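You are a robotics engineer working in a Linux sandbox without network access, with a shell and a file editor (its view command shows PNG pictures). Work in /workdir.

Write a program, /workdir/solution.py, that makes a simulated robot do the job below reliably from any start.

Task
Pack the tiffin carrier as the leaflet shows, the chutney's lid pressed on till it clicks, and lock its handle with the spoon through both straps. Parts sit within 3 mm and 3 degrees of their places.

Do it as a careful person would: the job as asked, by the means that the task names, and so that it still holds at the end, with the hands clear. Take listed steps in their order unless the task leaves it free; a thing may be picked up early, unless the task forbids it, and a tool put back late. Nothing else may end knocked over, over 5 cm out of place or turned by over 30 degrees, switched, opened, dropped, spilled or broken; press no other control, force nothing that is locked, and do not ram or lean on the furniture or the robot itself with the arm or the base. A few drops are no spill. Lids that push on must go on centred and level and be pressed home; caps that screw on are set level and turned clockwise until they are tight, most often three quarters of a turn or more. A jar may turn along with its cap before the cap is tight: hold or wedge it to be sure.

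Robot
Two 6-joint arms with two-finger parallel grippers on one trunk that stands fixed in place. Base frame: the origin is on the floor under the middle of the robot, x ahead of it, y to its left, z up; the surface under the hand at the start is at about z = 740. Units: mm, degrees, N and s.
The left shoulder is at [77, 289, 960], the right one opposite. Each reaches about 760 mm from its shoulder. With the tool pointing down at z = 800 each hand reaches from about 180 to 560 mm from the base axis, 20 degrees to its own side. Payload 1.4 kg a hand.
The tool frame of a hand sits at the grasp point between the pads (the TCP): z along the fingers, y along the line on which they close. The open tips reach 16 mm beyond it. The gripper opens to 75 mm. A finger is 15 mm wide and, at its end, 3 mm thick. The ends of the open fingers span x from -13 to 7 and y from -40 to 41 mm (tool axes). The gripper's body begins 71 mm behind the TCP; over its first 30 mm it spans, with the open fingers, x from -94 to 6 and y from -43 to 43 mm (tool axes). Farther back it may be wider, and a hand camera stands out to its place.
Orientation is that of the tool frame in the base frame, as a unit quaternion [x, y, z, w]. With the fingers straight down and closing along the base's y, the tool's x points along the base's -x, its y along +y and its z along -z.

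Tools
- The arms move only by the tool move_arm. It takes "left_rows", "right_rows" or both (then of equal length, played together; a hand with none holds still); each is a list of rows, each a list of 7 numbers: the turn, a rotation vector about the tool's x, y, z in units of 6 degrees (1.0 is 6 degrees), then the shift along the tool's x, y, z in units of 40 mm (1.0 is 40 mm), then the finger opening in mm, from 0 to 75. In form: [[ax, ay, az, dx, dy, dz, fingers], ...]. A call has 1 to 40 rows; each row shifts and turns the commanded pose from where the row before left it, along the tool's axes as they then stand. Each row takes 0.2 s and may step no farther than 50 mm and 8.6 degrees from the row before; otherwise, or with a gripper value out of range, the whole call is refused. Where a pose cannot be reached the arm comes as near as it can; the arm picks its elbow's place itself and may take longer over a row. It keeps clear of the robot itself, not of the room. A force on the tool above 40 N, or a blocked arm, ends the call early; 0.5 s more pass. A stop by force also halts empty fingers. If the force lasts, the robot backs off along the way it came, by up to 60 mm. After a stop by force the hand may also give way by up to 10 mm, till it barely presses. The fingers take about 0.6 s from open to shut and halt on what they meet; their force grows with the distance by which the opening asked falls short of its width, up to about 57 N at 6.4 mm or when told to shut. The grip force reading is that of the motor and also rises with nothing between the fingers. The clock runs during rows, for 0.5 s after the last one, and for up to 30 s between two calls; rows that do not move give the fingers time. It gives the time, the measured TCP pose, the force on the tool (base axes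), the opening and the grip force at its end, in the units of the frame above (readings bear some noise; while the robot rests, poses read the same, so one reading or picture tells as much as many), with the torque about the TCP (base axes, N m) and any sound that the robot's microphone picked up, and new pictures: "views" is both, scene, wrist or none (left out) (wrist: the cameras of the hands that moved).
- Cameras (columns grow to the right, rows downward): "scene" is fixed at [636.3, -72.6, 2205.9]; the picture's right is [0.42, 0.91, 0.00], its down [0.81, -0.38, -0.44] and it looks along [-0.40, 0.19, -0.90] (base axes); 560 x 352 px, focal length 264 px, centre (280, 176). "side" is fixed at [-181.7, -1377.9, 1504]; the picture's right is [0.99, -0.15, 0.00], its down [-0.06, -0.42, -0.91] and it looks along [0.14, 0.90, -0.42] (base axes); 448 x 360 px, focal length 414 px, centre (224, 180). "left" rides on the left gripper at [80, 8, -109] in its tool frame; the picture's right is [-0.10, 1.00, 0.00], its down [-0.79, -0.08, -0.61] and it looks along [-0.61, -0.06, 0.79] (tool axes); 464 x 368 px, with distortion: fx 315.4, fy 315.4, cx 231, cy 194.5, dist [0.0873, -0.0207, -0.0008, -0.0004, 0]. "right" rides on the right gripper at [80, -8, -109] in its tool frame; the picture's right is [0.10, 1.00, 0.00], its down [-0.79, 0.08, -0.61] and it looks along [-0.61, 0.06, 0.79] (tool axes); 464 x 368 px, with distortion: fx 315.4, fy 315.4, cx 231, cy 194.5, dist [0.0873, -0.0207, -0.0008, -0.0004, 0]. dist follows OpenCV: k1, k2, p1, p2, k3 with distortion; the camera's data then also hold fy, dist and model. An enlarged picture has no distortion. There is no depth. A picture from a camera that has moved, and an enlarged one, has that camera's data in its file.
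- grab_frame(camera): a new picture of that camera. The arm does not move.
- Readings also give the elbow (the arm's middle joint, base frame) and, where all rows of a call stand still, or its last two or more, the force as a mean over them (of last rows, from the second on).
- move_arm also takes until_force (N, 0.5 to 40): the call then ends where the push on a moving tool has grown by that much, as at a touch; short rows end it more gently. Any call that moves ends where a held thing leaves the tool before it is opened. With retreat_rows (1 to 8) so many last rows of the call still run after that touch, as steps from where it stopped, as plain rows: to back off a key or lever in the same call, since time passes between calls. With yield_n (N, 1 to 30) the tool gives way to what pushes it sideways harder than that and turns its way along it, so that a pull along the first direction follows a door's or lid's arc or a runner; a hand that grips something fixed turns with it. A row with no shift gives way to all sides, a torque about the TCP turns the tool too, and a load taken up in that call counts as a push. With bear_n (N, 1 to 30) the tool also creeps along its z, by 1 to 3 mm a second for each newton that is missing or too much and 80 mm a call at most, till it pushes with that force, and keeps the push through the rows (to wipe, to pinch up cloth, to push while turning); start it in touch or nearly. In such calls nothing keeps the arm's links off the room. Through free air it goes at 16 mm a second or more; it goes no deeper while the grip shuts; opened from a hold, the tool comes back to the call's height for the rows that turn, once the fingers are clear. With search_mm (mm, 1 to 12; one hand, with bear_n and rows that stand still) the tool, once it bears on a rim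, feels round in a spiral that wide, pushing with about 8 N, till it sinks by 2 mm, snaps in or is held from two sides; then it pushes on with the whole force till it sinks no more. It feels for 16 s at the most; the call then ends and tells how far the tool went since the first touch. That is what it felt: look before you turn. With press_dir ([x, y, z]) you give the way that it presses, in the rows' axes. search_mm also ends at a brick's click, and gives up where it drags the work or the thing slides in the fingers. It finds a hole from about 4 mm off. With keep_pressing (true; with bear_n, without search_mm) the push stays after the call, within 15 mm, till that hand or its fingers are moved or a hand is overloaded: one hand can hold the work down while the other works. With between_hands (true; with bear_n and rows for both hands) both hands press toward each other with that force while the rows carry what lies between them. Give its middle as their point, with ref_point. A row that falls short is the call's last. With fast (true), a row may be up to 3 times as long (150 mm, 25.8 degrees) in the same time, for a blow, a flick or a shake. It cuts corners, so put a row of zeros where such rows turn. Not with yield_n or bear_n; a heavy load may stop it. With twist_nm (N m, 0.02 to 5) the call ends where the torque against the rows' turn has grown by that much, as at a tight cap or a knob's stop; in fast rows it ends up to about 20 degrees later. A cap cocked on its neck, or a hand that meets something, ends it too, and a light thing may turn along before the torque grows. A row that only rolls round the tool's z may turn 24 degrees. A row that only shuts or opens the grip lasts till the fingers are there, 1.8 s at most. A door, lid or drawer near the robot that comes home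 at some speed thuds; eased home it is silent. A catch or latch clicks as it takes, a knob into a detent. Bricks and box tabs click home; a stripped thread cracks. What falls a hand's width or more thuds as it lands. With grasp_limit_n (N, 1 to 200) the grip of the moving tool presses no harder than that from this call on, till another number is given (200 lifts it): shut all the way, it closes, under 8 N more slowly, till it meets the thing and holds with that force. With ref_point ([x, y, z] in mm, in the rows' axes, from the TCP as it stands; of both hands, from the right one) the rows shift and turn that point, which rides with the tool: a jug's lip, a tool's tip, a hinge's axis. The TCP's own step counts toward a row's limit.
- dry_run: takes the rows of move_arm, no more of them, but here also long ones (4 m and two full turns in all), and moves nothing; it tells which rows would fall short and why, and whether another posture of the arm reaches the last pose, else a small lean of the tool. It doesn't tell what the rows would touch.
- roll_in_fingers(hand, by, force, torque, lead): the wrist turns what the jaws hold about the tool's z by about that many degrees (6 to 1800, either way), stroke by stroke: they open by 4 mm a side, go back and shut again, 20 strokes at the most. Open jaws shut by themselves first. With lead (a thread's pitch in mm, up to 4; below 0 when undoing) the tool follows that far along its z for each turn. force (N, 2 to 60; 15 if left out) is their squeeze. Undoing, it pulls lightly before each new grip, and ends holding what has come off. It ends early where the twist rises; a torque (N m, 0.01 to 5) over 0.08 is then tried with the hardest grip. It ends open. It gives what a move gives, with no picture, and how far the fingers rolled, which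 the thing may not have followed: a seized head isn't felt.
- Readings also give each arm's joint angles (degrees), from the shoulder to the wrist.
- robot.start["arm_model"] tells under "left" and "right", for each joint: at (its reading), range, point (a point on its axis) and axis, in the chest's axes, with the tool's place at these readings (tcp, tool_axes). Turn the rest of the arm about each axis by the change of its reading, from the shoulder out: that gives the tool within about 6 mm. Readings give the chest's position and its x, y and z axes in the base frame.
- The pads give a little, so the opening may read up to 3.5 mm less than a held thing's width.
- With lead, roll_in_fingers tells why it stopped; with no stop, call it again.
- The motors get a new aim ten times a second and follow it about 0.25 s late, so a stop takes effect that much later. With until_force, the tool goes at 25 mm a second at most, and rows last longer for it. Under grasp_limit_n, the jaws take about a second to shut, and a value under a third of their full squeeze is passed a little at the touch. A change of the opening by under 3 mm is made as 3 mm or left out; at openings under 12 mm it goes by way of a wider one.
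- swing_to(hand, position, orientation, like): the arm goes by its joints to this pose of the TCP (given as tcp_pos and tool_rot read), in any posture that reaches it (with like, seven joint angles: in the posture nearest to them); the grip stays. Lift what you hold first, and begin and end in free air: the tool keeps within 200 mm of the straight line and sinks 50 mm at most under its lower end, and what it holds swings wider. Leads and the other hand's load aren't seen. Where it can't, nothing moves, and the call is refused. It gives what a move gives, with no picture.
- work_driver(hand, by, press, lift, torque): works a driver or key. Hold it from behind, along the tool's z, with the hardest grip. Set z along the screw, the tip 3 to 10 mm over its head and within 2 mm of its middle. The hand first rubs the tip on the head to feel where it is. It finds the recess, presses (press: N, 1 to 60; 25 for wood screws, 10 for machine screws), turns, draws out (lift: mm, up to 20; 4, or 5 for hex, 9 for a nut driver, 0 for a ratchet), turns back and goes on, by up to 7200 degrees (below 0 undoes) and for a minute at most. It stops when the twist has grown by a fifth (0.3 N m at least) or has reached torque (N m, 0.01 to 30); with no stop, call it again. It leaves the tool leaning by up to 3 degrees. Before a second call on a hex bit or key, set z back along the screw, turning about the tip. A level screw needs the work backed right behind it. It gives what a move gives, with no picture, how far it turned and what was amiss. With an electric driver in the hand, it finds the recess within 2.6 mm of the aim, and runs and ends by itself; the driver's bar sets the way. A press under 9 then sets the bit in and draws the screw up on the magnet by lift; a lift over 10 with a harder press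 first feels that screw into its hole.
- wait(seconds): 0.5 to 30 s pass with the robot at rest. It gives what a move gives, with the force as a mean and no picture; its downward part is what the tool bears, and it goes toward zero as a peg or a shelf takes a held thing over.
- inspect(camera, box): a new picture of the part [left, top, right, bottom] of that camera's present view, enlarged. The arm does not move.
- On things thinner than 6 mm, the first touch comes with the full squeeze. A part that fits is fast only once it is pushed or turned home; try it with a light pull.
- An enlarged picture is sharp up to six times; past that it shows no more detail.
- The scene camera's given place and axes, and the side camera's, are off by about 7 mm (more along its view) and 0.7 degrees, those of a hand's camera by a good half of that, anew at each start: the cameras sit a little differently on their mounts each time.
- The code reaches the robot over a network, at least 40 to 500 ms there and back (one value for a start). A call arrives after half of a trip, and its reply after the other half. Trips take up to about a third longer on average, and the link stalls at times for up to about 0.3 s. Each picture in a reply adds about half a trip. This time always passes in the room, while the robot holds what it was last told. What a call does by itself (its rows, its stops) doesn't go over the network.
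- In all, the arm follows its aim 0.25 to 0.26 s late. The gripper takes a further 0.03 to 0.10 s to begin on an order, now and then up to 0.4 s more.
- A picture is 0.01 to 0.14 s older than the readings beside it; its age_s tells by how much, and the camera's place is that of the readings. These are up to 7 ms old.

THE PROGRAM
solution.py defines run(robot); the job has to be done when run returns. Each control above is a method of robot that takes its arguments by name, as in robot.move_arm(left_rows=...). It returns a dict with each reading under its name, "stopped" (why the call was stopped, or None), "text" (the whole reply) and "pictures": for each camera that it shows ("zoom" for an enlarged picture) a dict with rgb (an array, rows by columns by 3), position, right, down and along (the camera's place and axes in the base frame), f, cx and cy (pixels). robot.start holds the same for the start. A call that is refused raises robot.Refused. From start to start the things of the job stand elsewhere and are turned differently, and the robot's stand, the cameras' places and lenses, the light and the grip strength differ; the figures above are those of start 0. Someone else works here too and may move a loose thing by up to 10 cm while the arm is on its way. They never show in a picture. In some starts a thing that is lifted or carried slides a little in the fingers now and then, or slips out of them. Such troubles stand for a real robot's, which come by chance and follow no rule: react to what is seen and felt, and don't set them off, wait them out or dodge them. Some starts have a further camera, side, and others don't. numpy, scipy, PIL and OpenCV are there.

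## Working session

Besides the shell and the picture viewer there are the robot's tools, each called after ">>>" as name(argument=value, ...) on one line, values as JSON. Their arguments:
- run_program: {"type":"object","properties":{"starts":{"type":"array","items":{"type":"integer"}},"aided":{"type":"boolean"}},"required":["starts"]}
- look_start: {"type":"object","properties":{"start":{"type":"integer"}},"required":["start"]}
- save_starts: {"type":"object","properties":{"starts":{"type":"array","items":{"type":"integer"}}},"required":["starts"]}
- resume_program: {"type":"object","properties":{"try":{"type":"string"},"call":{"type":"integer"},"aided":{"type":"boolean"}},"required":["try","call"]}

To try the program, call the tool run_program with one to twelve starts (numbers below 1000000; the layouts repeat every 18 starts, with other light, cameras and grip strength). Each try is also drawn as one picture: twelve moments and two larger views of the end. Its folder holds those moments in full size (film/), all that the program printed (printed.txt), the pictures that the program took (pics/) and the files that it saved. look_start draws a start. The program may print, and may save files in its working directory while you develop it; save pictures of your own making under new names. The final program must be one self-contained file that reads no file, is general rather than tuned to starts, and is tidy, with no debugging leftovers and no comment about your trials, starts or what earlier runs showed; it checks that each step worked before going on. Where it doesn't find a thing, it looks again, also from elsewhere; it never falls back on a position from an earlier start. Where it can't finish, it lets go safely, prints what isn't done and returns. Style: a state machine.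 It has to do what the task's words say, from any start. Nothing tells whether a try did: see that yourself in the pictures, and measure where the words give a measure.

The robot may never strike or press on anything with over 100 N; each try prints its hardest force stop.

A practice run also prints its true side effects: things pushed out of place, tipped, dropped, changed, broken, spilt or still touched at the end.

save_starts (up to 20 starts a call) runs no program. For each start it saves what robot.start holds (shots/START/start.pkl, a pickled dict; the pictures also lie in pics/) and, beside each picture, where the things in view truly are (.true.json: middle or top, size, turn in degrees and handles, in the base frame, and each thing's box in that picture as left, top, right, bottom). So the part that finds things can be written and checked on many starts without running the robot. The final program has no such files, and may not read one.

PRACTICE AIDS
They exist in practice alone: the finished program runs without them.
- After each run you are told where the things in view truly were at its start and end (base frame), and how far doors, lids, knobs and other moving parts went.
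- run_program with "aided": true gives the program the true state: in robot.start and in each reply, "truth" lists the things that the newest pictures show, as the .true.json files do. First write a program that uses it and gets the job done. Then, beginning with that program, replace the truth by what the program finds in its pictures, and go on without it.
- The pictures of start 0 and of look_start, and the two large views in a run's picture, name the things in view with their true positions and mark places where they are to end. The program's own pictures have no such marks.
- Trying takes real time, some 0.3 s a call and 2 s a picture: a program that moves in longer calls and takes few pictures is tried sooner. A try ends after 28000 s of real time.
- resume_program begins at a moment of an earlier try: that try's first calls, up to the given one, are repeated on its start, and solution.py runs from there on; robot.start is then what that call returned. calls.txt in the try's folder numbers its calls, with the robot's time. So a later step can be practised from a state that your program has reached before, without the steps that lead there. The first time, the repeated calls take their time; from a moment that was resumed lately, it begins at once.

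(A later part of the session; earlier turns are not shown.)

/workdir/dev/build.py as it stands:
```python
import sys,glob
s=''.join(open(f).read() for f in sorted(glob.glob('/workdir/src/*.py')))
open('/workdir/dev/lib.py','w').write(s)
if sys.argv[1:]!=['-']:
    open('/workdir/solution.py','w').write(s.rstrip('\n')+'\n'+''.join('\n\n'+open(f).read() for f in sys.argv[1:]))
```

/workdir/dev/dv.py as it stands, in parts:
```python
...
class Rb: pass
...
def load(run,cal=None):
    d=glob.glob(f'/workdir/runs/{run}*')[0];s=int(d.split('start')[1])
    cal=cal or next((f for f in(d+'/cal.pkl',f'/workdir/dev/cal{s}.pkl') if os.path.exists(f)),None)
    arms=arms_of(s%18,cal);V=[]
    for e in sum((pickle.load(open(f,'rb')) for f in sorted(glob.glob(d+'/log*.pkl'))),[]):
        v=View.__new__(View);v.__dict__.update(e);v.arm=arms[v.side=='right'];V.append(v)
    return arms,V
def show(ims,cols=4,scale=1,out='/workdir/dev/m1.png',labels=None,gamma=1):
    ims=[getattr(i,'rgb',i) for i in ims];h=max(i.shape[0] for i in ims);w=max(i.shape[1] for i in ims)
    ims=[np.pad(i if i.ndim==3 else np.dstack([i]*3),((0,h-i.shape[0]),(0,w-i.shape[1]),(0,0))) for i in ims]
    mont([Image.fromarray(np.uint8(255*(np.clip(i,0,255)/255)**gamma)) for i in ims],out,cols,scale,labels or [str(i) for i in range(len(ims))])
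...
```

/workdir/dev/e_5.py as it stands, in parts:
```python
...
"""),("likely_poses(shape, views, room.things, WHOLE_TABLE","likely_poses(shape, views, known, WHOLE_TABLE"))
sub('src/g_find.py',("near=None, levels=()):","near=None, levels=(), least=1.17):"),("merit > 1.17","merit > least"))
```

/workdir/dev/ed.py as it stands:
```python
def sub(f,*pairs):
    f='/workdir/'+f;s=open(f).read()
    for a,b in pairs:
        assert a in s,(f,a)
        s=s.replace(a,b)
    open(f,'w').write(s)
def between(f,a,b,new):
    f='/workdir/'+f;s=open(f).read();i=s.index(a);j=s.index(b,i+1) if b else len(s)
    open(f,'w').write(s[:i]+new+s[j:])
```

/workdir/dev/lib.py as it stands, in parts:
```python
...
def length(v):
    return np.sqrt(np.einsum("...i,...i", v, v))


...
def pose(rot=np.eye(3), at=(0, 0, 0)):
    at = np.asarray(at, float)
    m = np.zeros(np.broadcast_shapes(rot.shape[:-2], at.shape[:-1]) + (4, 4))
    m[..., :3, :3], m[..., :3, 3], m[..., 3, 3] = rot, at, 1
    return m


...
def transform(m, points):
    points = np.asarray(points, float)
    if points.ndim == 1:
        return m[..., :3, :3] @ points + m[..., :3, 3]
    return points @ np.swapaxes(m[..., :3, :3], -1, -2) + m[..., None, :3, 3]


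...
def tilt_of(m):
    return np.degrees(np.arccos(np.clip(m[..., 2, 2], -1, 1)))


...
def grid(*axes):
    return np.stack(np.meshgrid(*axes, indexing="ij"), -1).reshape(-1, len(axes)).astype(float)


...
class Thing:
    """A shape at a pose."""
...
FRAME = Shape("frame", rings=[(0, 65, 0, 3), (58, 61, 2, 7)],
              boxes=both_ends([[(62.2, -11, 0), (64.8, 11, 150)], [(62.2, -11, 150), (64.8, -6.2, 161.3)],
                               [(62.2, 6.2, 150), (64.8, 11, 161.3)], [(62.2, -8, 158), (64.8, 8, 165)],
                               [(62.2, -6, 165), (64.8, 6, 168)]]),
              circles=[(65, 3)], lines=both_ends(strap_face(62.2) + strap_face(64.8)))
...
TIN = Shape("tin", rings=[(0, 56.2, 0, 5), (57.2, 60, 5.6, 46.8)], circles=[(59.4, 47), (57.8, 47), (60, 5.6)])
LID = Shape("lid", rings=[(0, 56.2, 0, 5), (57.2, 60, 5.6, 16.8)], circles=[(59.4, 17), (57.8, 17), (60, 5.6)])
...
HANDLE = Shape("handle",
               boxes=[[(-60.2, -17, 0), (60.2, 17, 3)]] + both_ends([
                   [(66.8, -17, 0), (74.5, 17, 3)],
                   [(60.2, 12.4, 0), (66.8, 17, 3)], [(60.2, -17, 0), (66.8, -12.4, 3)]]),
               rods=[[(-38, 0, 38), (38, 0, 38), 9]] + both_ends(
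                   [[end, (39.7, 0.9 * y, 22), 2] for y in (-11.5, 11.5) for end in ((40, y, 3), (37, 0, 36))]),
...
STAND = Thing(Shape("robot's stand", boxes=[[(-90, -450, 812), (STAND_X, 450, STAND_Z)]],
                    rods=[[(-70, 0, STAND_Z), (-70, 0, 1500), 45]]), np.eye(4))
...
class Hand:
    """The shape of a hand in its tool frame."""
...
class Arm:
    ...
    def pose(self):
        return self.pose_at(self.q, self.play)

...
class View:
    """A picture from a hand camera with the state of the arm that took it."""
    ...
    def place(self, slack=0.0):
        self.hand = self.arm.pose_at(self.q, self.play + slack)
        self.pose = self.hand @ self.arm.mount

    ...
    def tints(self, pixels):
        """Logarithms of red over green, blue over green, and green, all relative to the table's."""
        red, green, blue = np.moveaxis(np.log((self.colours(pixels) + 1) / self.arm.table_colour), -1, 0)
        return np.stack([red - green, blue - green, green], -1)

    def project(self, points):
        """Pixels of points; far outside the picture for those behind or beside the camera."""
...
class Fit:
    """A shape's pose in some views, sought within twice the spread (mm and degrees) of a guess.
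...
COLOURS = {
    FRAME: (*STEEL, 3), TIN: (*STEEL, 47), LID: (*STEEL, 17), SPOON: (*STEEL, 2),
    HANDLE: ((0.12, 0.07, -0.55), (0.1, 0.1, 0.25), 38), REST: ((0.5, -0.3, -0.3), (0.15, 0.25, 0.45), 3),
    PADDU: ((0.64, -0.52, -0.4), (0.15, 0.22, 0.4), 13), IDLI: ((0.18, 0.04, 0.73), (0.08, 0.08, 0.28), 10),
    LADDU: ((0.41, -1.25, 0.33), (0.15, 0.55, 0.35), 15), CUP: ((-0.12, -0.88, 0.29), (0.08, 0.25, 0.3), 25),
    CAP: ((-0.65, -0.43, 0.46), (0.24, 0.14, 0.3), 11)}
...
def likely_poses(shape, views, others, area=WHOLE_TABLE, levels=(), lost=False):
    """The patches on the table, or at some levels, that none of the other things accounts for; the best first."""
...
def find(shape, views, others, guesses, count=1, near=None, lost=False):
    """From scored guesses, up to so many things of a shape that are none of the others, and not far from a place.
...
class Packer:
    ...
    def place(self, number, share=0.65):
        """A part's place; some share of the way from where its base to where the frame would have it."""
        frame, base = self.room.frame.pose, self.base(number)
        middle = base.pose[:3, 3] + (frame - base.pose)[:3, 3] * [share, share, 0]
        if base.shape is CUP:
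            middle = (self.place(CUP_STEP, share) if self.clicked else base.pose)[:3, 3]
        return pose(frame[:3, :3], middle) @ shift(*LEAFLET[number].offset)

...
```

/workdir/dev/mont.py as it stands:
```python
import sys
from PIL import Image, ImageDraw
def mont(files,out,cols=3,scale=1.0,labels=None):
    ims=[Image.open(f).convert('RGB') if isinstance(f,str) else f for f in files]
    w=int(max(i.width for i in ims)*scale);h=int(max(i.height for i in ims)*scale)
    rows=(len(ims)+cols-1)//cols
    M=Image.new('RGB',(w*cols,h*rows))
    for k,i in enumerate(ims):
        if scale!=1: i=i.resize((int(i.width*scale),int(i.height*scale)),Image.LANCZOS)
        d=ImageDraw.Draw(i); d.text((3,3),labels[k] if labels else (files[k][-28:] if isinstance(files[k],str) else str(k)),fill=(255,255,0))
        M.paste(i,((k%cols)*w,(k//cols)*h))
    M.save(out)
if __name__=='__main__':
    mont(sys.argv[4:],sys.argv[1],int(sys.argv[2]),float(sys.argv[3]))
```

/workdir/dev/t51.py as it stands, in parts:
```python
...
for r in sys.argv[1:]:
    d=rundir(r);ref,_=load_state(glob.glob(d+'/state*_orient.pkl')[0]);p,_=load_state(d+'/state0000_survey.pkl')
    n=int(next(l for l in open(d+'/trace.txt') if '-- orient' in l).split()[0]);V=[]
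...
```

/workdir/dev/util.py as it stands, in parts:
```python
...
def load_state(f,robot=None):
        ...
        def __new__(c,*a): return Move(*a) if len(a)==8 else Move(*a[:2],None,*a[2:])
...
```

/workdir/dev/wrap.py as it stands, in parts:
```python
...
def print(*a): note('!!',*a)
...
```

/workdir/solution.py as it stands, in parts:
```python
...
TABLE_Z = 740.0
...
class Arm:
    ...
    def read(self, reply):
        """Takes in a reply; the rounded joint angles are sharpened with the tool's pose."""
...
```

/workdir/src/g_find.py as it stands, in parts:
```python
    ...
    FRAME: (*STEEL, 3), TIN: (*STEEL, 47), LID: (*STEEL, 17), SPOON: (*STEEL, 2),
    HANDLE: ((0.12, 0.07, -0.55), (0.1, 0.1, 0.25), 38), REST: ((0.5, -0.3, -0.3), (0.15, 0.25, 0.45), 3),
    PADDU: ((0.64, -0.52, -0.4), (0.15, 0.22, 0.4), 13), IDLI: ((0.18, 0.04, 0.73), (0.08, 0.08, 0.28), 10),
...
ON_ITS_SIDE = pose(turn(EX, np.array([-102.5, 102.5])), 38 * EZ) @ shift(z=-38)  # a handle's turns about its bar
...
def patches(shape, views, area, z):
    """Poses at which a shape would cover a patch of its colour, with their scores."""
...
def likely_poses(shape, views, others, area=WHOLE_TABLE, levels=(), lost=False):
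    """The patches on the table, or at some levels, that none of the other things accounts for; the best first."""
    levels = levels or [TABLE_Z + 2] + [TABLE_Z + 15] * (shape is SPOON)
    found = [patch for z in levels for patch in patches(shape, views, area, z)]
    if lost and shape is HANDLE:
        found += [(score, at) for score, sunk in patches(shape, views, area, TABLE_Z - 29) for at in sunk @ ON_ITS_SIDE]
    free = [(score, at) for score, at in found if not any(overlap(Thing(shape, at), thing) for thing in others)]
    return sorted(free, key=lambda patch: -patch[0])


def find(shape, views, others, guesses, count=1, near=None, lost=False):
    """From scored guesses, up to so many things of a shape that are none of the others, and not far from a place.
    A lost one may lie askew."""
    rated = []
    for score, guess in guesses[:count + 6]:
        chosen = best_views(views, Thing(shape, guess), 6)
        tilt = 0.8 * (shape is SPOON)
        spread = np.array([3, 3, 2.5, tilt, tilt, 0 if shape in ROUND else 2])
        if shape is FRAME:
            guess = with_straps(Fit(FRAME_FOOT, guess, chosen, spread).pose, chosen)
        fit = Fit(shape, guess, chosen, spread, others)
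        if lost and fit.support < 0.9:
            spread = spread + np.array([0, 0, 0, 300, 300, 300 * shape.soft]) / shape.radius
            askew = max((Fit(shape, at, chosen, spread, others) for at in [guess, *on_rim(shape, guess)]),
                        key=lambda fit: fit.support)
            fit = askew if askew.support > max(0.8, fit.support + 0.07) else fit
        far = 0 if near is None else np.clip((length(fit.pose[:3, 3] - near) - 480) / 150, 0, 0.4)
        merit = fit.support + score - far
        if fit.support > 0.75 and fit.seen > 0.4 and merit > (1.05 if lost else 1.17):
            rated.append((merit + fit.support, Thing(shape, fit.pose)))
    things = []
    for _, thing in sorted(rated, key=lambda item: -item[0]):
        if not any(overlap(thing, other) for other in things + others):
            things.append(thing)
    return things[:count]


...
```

```bash
cd /workdir; cat > dev/t85.py <<'EOF'
from dv import *
import re
cases={0:([72,73,74],(468,402)),3:([78,79,80],(348,118)),8:([76,77,78],(367,415)),4:([72,73,74],(357,200)),13:([72,73,74],(507,382))}
def case(s,ns):
    run='084_start%d'%s;d='/workdir/runs/'+run
    V=[];p,_=load_state(sorted(glob.glob(d+'/state*_search.pkl'))[s==8],Rb())
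    for e in sum((pickle.load(open(f,'rb')) for f in sorted(glob.glob(d+'/log*.pkl'))),[]):
        v=View.__new__(View);v.__dict__.update(e);v.arm=p.arms[v.side=='right'];v.screening=[STAND]+[Thing(Hand(w),h) for w,h in e.get('scr',[])];V.append(v)
    return p,[V[n] for n in ns]
if __name__=='__main__':
  ims=[]
  for s,(ns,xy) in cases.items():
    p,views=case(s,ns);last=p.missing[-1][1];area=last[:2]+np.array([[-1],[1]])*(110+HANDLE.radius+40)
    g=likely_poses(HANDLE,views,[p.room.fixtures[1],*p.room.things],area,lost=True)
    print(s,len(g),[round(x[0],2) for x in g[:8]],[(i,round(sc,2),round(tilt_of(at))) for i,(sc,at) in enumerate(g) if length(transform(at,HANDLE.middle)[:2]-xy)<15])
    if s in(4,13): ims+=views
  show(ims,3,gamma=.7)
EOF
export OMP_NUM_THREADS=1 OPENBLAS_NUM_THREADS=1; python3 dev/t85.py | sed 's/np.float64//g'
```

```text
0 20 [(0.23), (0.21), (0.21), (0.19), (0.16), (0.16), (0.16), (0.16)] [(2, (0.21), 102)]
3 25 [(0.28), (0.28), (0.19), (0.19), (0.19), (0.18), (0.18), (0.18)] [(1, (0.28), 102)]
8 26 [(0.24), (0.24), (0.24), (0.24), (0.23), (0.23), (0.22), (0.22)] [(2, (0.24), 102), (8, (0.21), 0)]
4 23 [(0.37), (0.3), (0.3), (0.28), (0.28), (0.19), (0.18), (0.16)] [(10, (0.16), 102)]
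13 25 [(0.21), (0.21), (0.19), (0.19), (0.19), (0.17), (0.17), (0.17)] [(12, (0.16), 102), (13, (0.15), 0)]
```

View /workdir/dev/m1.png

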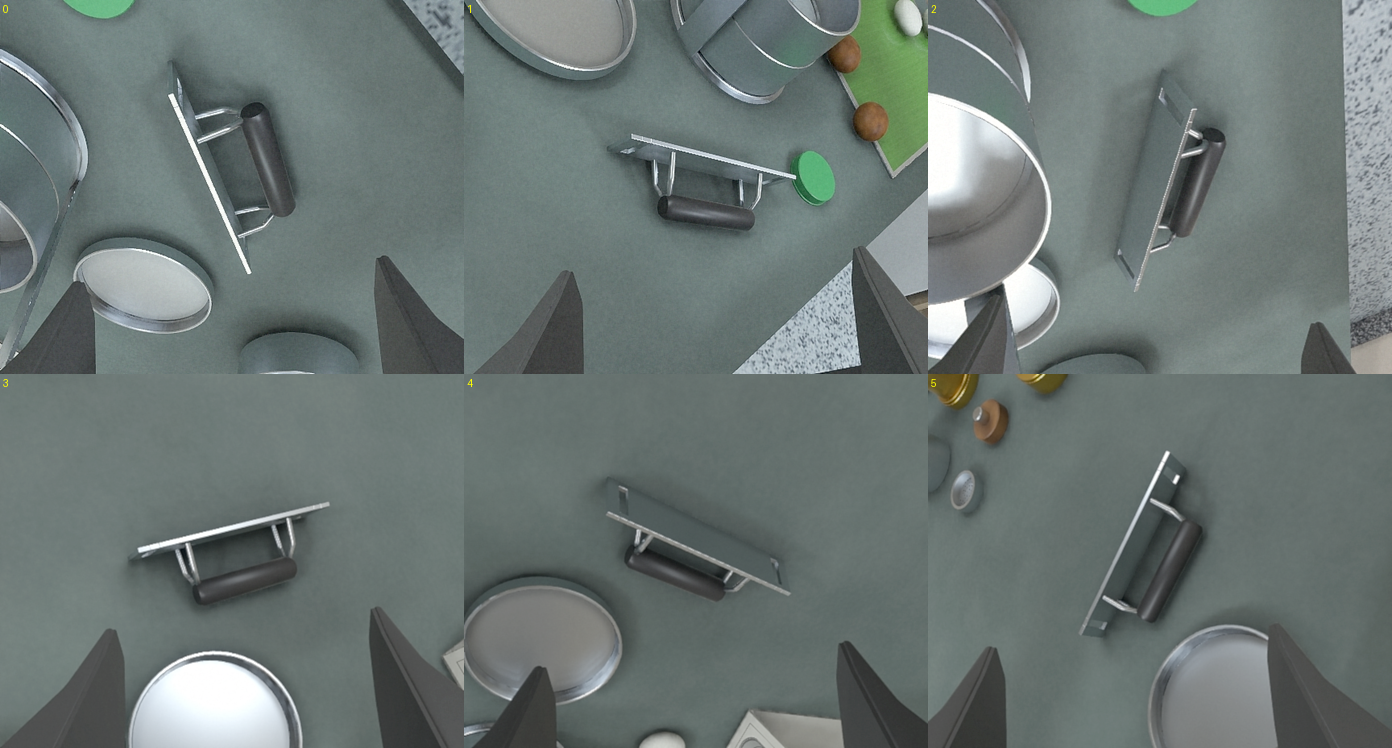

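```bash
cd /workdir; cat src/d_view.py | sed -n 1,89p; cat > dev/t86.py <<'EOF'
from t85 import *
import lib
C=[]
for s,(ns,xy) in [*cases.items(),(0,([78,79,80],(656,315))),(3,([85,86,87],(371,143))),(8,([83,84,85],(594,404)))]:
    p,views=case(s,ns);area=np.array(xy)+np.array([[-1],[1]])*(110+HANDLE.radius+40);up=len(C)>4
    known=[p.room.fixtures[1],*p.room.things];g=likely_poses(HANDLE,views,known,area,lost=True)
    sc,at=next((sc,at) for sc,at in g if length(transform(at,HANDLE.middle)[:2]-xy)<15 and (tilt_of(at)<5)==up)
    pts=transform(at,grid(range(-30,31,5),[0],[38]));T=np.array([np.median(v.tints(v.project(pts)),0) for v in views]);print(s,up,round(sc,2),T.round(2).tolist())
    C.append((views,known,area,xy,up))
for col in [((0.12, 0.07, -0.55), (0.1, 0.1, 0.25)),((0.16, 0.08, -0.7), (0.1, 0.1, 0.3)),((0.18, 0.08, -0.8), (0.1, 0.1, 0.35)),((0.18, 0.08, -0.65), (0.08, 0.1, 0.4))]:
    COLOURS[HANDLE]=(*col,38);o=[]
    for views,known,area,xy,up in C:
        g=likely_poses(HANDLE,views,known,area,lost=True)
        o.append(next(('%d:%.2f'%(i,sc) for i,(sc,at) in enumerate(g) if length(transform(at,HANDLE.middle)[:2]-xy)<15 and (tilt_of(at)<5)==up),None))
    print(col,o)
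EOF
export OMP_NUM_THREADS=1 OPENBLAS_NUM_THREADS=1; python3 dev/t86.py | sed 's/np.float64//g' | sed -E 's/([0-9]\.[0-9]{2})[0-9]+/\1/g'
```

```text
# ----------------------------------------------------------------------------------------------
# Pictures
# ----------------------------------------------------------------------------------------------

SHADES = np.float32(256)  # to one grey level, in a smoothed picture


def camera_pose(picture):
    axes = np.array([picture["right"], picture["down"], picture["along"]]).T
    return pose(Rotation.from_matrix(axes).as_matrix(), picture["position"])


class View:
    """A picture from a hand camera with the state of the arm that took it."""

    def __init__(self, arm, picture):
        self.arm, self.rgb = arm, np.ascontiguousarray(picture["rgb"], np.uint8)
        self.focal = picture["f"]
        self.centre = np.array([picture["cx"], picture["cy"]]) - 0.5
        self.lens = np.array(picture.get("dist", np.zeros(5)), float)
        self.q = arm.chain.backward(camera_pose(picture) @ inverse(arm.read_mount))
        self.play, self.width, self.screening = arm.play.copy(), arm.width, [STAND]
        self.place()

    def place(self, slack=0.0):
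        self.hand = self.arm.pose_at(self.q, self.play + slack)
        self.pose = self.hand @ self.arm.mount

    @cached_property
    def free(self):
        return past_hand(self, int(2 + self.focal / 130)) * np.uint8(255)

    @cached_property
    def smooth(self):
        return cv2.GaussianBlur(np.uint16(SHADES * self.rgb), (7, 7), 0.7)

    @cached_property
    def grain(self):
        """The edge strength that noise alone gives."""
        strips = cv2.blur(self.smooth / SHADES, (1, 7))
        return max(0.8, np.percentile(length(strips[:, 2:] - strips[:, :-2]), 35))

    def colours(self, pixels):
        return sample(self.smooth, pixels) / SHADES

    def tints(self, pixels):
        """Logarithms of red over green, blue over green, and green, all relative to the table's."""
        red, green, blue = np.moveaxis(np.log((self.colours(pixels) + 1) / self.arm.table_colour), -1, 0)
        return np.stack([red - green, blue - green, green], -1)

    def project(self, points):
        """Pixels of points; far outside the picture for those behind or beside the camera."""
        local = transform(inverse(self.pose), points)
        flat = np.clip(local[..., :2] / np.maximum(local[..., 2:], 1e-3), -1.25, 1.25)
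        x, y = flat[..., 0], flat[..., 1]
        k1, k2, p1, p2, _ = self.lens
        r2 = x * x + y * y
        grow = 1 + k1 * r2 + k2 * r2 * r2 + 2 * p1 * y + 2 * p2 * x
        return self.focal * np.stack([x * grow + p2 * r2, y * grow + p1 * r2], -1) + self.centre

    def flatten(self, pixels):
        """Undistorted picture coordinates, as seen at unit depth."""
        flat = (np.reshape(pixels, (-1, 1, 2)) - self.centre) / self.focal
        return cv2.undistortPoints(flat, np.eye(3), self.lens)[:, 0]

    def rays(self, pixels):
        flat = self.flatten(pixels)
        return unit(np.c_[flat, np.ones(len(flat))]) @ self.pose[:3, :3].T

    def shows(self, pixels, border=2):
        size = np.array(self.rgb.shape[1::-1])
        return np.all((pixels >= border) & (pixels <= size - 1 - border), axis=-1) & (sample(self.free, pixels) > 252)


def sample(image, pixels):
    """Bilinear samples of an image at an array of pixels."""
    flat = pixels.reshape(-1, 2).astype(np.float32)
    padded = np.resize(flat, (len(flat) // 1024 + 1, 1024, 2))
    values = cv2.remap(image, padded, None, cv2.INTER_LINEAR, borderMode=cv2.BORDER_REPLICATE)
    return values.reshape((-1,) + image.shape[2:])[:len(flat)].reshape(pixels.shape[:-1] + image.shape[2:])


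def nearest_point(eyes, rays):
    """The point nearest to some rays, and how well they fix it."""
    across = np.eye(3) - rays[:, :, None] * rays[:, None, :]
    total = across.sum(0) + 1e-9 * np.eye(3)
    return np.linalg.solve(total, np.einsum("nij,nj->i", across, eyes)), np.linalg.eigvalsh(total)[0]


0 False 0.21 [[0.14, 0.05, -0.91], [0.15, 0.03, -1.11], [0.15, 0.05, -0.77]]
3 False 0.24 [[0.12, 0.05, -0.87], [0.11, 0.10, -0.75], [0.12, 0.05, -0.98]]
8 False 0.22 [[0.15, 0.12, -0.52], [0.15, 0.12, -0.30], [0.15, 0.10, -0.23]]
4 False 0.16 [[0.15, 0.03, -0.86], [0.11, 0.05, -0.67], [0.10, 0.11, -1.58]]
13 False 0.15 [[0.14, 0.07, -0.85], [0.11, 0.07, -1.62], [0.15, 0.10, -0.72]]
0 True 0.44 [[0.14, 0.07, -0.18], [0.12, 0.07, -0.25], [0.15, 0.10, -0.12]]
3 True 0.5 [[0.12, 0.07, -0.56], [0.14, 0.09, -0.70], [0.15, 0.05, -0.62]]
8 True 0.42 [[0.17, 0.09, -0.66], [0.18, 0.10, -0.46], [0.15, 0.15, -0.40]]
((0.12, 0.07, -0.55), (0.1, 0.1, 0.25)) ['2:0.21', '1:0.24', '4:0.22', '12:0.16', '13:0.15', '0:0.44', '0:0.50', '0:0.42']
((0.16, 0.08, -0.7), (0.1, 0.1, 0.3)) ['0:0.42', '0:0.39', '0:0.40', '0:0.34', '0:0.38', '0:0.47', '0:0.56', '0:0.62']
((0.18, 0.08, -0.8), (0.1, 0.1, 0.35)) ['0:0.47', '0:0.42', '0:0.44', '0:0.39', '0:0.49', '0:0.44', '0:0.51', '0:0.65']
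((0.18, 0.08, -0.65), (0.08, 0.1, 0.4)) ['0:0.45', '0:0.42', '0:0.51', '0:0.41', '0:0.51', '0:0.50', '0:0.52', '0:0.65']
```

```bash
cd /workdir; cat > dev/t87.py <<'EOF'
from dv import *
ds=[d for d in sorted(glob.glob('/workdir/runs/084_*')+glob.glob('/workdir/runs/04[4-7]_*')) if glob.glob(d+'/state*_orient.pkl') and os.path.exists(d+'/log004.pkl')]
for d in ds[int(sys.argv[1])::2]:
    p,_=load_state(glob.glob(d+'/state*_orient.pkl')[0],Rb());V=[]
    for e in sum((pickle.load(open(f,'rb')) for f in sorted(glob.glob(d+'/log*.pkl'))[:5]),[]):
        if e['focal']>400: break
        v=View.__new__(View);v.__dict__.update({k:x for k,x in e.items() if k not in('free','smooth','grain')});v.arm=p.arms[v.side=='right'];v.screening=[STAND];v.place();V.append(v)
    hs=[t for t in p.room.things if t.shape is HANDLE]
    if not hs: continue
    h=hs[0];known=[p.room.fixtures[1]]+[t for t in p.room.things if t.shape in(FRAME,TIN,LID)];o=[]
    for col in [((0.12, 0.07, -0.55), (0.1, 0.1, 0.25)),((0.17, 0.08, -0.65), (0.08, 0.1, 0.4))]:
        COLOURS[HANDLE]=(*col,38);g=likely_poses(HANDLE,V,known);ok=[length((at-h.pose)[:2,3])<15 for sc,at in g]
        f=find(HANDLE,V,known,g,1,p.room.frame.pose[:3,3]) if col[0][0]>.13 else None
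        o.append('%s true %.2f false %.2f %s'%(ok.index(True) if any(ok) else None,max([0]+[sc for (sc,_),k in zip(g,ok) if k]),max([0]+[sc for (sc,_),k in zip(g,ok) if not k]),f and '%.1f'%length(f[0].middle-h.middle)))
    print(d[-11:],' | '.join(o),flush=True)
EOF
export OMP_NUM_THREADS=1 OPENBLAS_NUM_THREADS=1; timeout 280 python3 dev/t87.py 0 > /tmp/a.out 2>&1 & timeout 280 python3 dev/t87.py 1 > /tmp/b.out 2>&1; wait; cat /tmp/a.out /tmp/b.out
```

```text
/084_start0 0 true 0.46 false 0.30 None | 0 true 0.43 false 0.25 0.7
084_start13 0 true 0.46 false 0.30 None | 0 true 0.53 false 0.19 0.2
/084_start4 0 true 0.49 false 0.38 None | 0 true 0.53 false 0.28 0.6
084_start11 0 true 0.55 false 0.33 None | 0 true 0.58 false 0.41 0.6
/084_start3 0 true 0.60 false 0.36 None | 0 true 0.53 false 0.39 0.8
/084_start8 0 true 0.53 false 0.25 None | 0 true 0.63 false 0.13 0.3
```

```bash
cd /workdir; python3 - <<'EOF'
import sys;sys.path.insert(0,'/workdir/dev')
from ed import sub
sub('src/g_find.py',('HANDLE: ((0.12, 0.07, -0.55), (0.1, 0.1, 0.25), 38)','HANDLE: ((0.17, 0.08, -0.65), (0.08, 0.1, 0.4), 38)'),
('''        found += [(score, at) for score, sunk in patches(shape, views, area, TABLE_Z - 29) for at in sunk @ ON_ITS_SIDE]
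''','''        on_table = patches(shape, views, area, TABLE_Z - 29)
        found += [(score - 0.1, at) for score, sunk in on_table for at in sunk @ ON_ITS_SIDE]
'''))
EOF
cat > dev/t88.py <<'EOF'
from t85 import *
for k,(s,(ns,xy)) in enumerate([*cases.items(),(0,([78,79,80],(656,315))),(3,([85,86,87],(371,143))),(8,([83,84,85],(594,404))),(13,([107,108,109],(200,-100))),(13,([104,105,106],(200,-200)))]):
    p,views=case(s,ns);area=np.array(xy)+np.array([[-1],[1]])*(110+HANDLE.radius+40)
    known=[p.room.fixtures[1],*p.room.things];g=likely_poses(HANDLE,views,known,area,lost=True)
    f=find(HANDLE,views,known,g,near=p.room.frame.middle,lost=True);print(s,xy,f and (f[0].middle,round(tilt_of(f[0].pose))))
EOF
export OMP_NUM_THREADS=1 OPENBLAS_NUM_THREADS=1; python3 dev/build.py; python3 dev/t88.py; awk 'length>120' solution.py; python3 dev/unused.py; python3 -m pyflakes solution.py 2>&1 | head; head -24 solution.py; grep -n "open(\|pickle\|json" solution.py
```

```text
0 (468, 402) (array([468.12, 402.39, 751.79]), 103)
3 (348, 118) (array([347.63, 118.46, 752.83]), 103)
8 (367, 415) (array([366.65, 415.43, 753.16]), 103)
4 (357, 200) (array([354.02, 199.5 , 752.71]), 103)
13 (507, 382) (array([504.73, 382.51, 751.31]), 103)
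0 (656, 315) (array([656.28, 314.57, 761.2 ]), 0)
3 (371, 143) (array([370.8 , 143.66, 763.  ]), 0)
8 (594, 404) (array([594.26, 404.91, 761.62]), 0)
13 (200, -100) (array([ 181.07, -211.67,  767.62]), 0)
13 (200, -200) []
python3.13: No module named pyflakes
"""Packs a tiffin carrier as its leaflet shows and locks the handle with the spoon."""
import itertools
from collections import Counter
from contextlib import contextmanager, suppress
from functools import cached_property, reduce
from typing import NamedTuple

import cv2
import numpy as np
from scipy import ndimage
from scipy.spatial.transform import Rotation


class Setback(Exception):
    """A step did not work out and has to be taken up afresh."""


# ----------------------------------------------------------------------------------------------
# Geometry (mm and degrees; poses are 4 x 4 matrices, and most functions also take stacks of them)
# ----------------------------------------------------------------------------------------------

EX, EY, EZ = np.eye(3)
FINGERS_DOWN = np.diag([-1.0, 1.0, -1.0])
TABLE_Z = 740.0
python3.13: can't open file '/workdir/dev/unused.py': [Errno 2] No such file or directory
```

```bash
cd /workdir; ls dev/*.py dev/*.sh | xargs -n1 basename | tr '\n' ' '; ls -d dev/src*; cat >> dev/t88.py <<'EOF'
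    if f: sc,at=min(g,key=lambda x:np.abs((x[1]-f[0].pose)[:3,3]).sum());F=Fit(HANDLE,f[0].pose,views,[.1]*6,known);print('   score %.2f sup %.2f seen %.2f'%(sc,F.support,F.seen))
EOF
export OMP_NUM_THREADS=1 OPENBLAS_NUM_THREADS=1; python3 dev/t88.py | grep score
```

```text
a1.py a2.py a3.py a4.py acc.py b.sh base0.py build.py dv.py e1.py e10.py e11.py e12.py e2.py e3.py e4.py e5.py e6.py e7.py e8.py e9.py e_1.py e_2.py e_3.py e_4.py e_5.py ed.py fr.py fr2.py fr3.py fr4.py gq.py gq2.py jq.py lay.py lib.py lib039.py m1.py mont.py p1.py p2.py pq.py rect.py rep.py sec.py sf.py sfm.py sq.py st.py stitch.py t1.py t10.py t11.py t12.py t13.py t14.py t15.py t16.py t17.py t18.py t19.py t2.py t20.py t21.py t22.py t23.py t24.py t25.py t26.py t27.py t28.py t29.py t3.py t30.py t31.py t32.py t33.py t34.py t35.py t36.py t37.py t38.py t39.py t4.py t40.py t41.py t42.py t5.py t6.py t7.py t8.py t83.py t84.py t85.py t86.py t87.py t88.py t9.py tr.sh util.py wrap.py x1.py x2.py x_handle.py x_knock.py dev/src039
dev/src041
dev/src044
dev/src045
dev/src046
dev/src051
dev/src056
dev/src058
dev/src059
dev/src063
dev/src065
dev/src066
dev/src071
dev/src083
   score 0.37 sup 0.91 seen 2.35
   score 0.34 sup 0.94 seen 2.17
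   score 0.41 sup 0.91 seen 2.42
   score 0.31 sup 0.90 seen 2.36
   score 0.40 sup 0.96 seen 2.39
   score 0.52 sup 0.96 seen 1.90
   score 0.56 sup 0.97 seen 2.41
   score 0.65 sup 0.98 seen 2.45
   score 0.29 sup 0.77 seen 1.50
```

```bash
cd /workdir; python3 - <<'EOF'
import sys;sys.path.insert(0,'/workdir/dev')
from ed import sub
sub('src/g_find.py',('merit > (1.05 if lost else 1.17)','merit > (1.05 if lost and shape is not HANDLE else 1.17)'))
EOF
cat > dev/unused.py <<'EOF'
import ast,re,collections,builtins
s=open('/workdir/solution.py').read();t=ast.parse(s);c=collections.Counter(re.findall(r'\w+',s))
defs={n.name for n in ast.walk(t) if isinstance(n,(ast.FunctionDef,ast.ClassDef))}|{n.id for n in ast.walk(t) if isinstance(n,ast.Name) and isinstance(n.ctx,ast.Store)}|{a.arg for a in ast.walk(t) if isinstance(a,ast.arg)}|{(a.asname or a.name) for a in ast.walk(t) if isinstance(a,ast.alias)}|{h.name for h in ast.walk(t) if isinstance(h,ast.ExceptHandler)}
print('unused',[d for d in defs if d and c[d]<2]);print('undefined',{n.id for n in ast.walk(t) if isinstance(n,ast.Name)}-defs-set(dir(builtins)))
EOF
python3 dev/build.py; awk 'length>120' solution.py; python3 dev/unused.py; python3 -c "import solution"; cp solution.py dev/final085.py; cp -r src dev/src085; diff -r dev/src071 src | grep -c '^[<>]'
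```

```text
unused []
undefined set()
0
```

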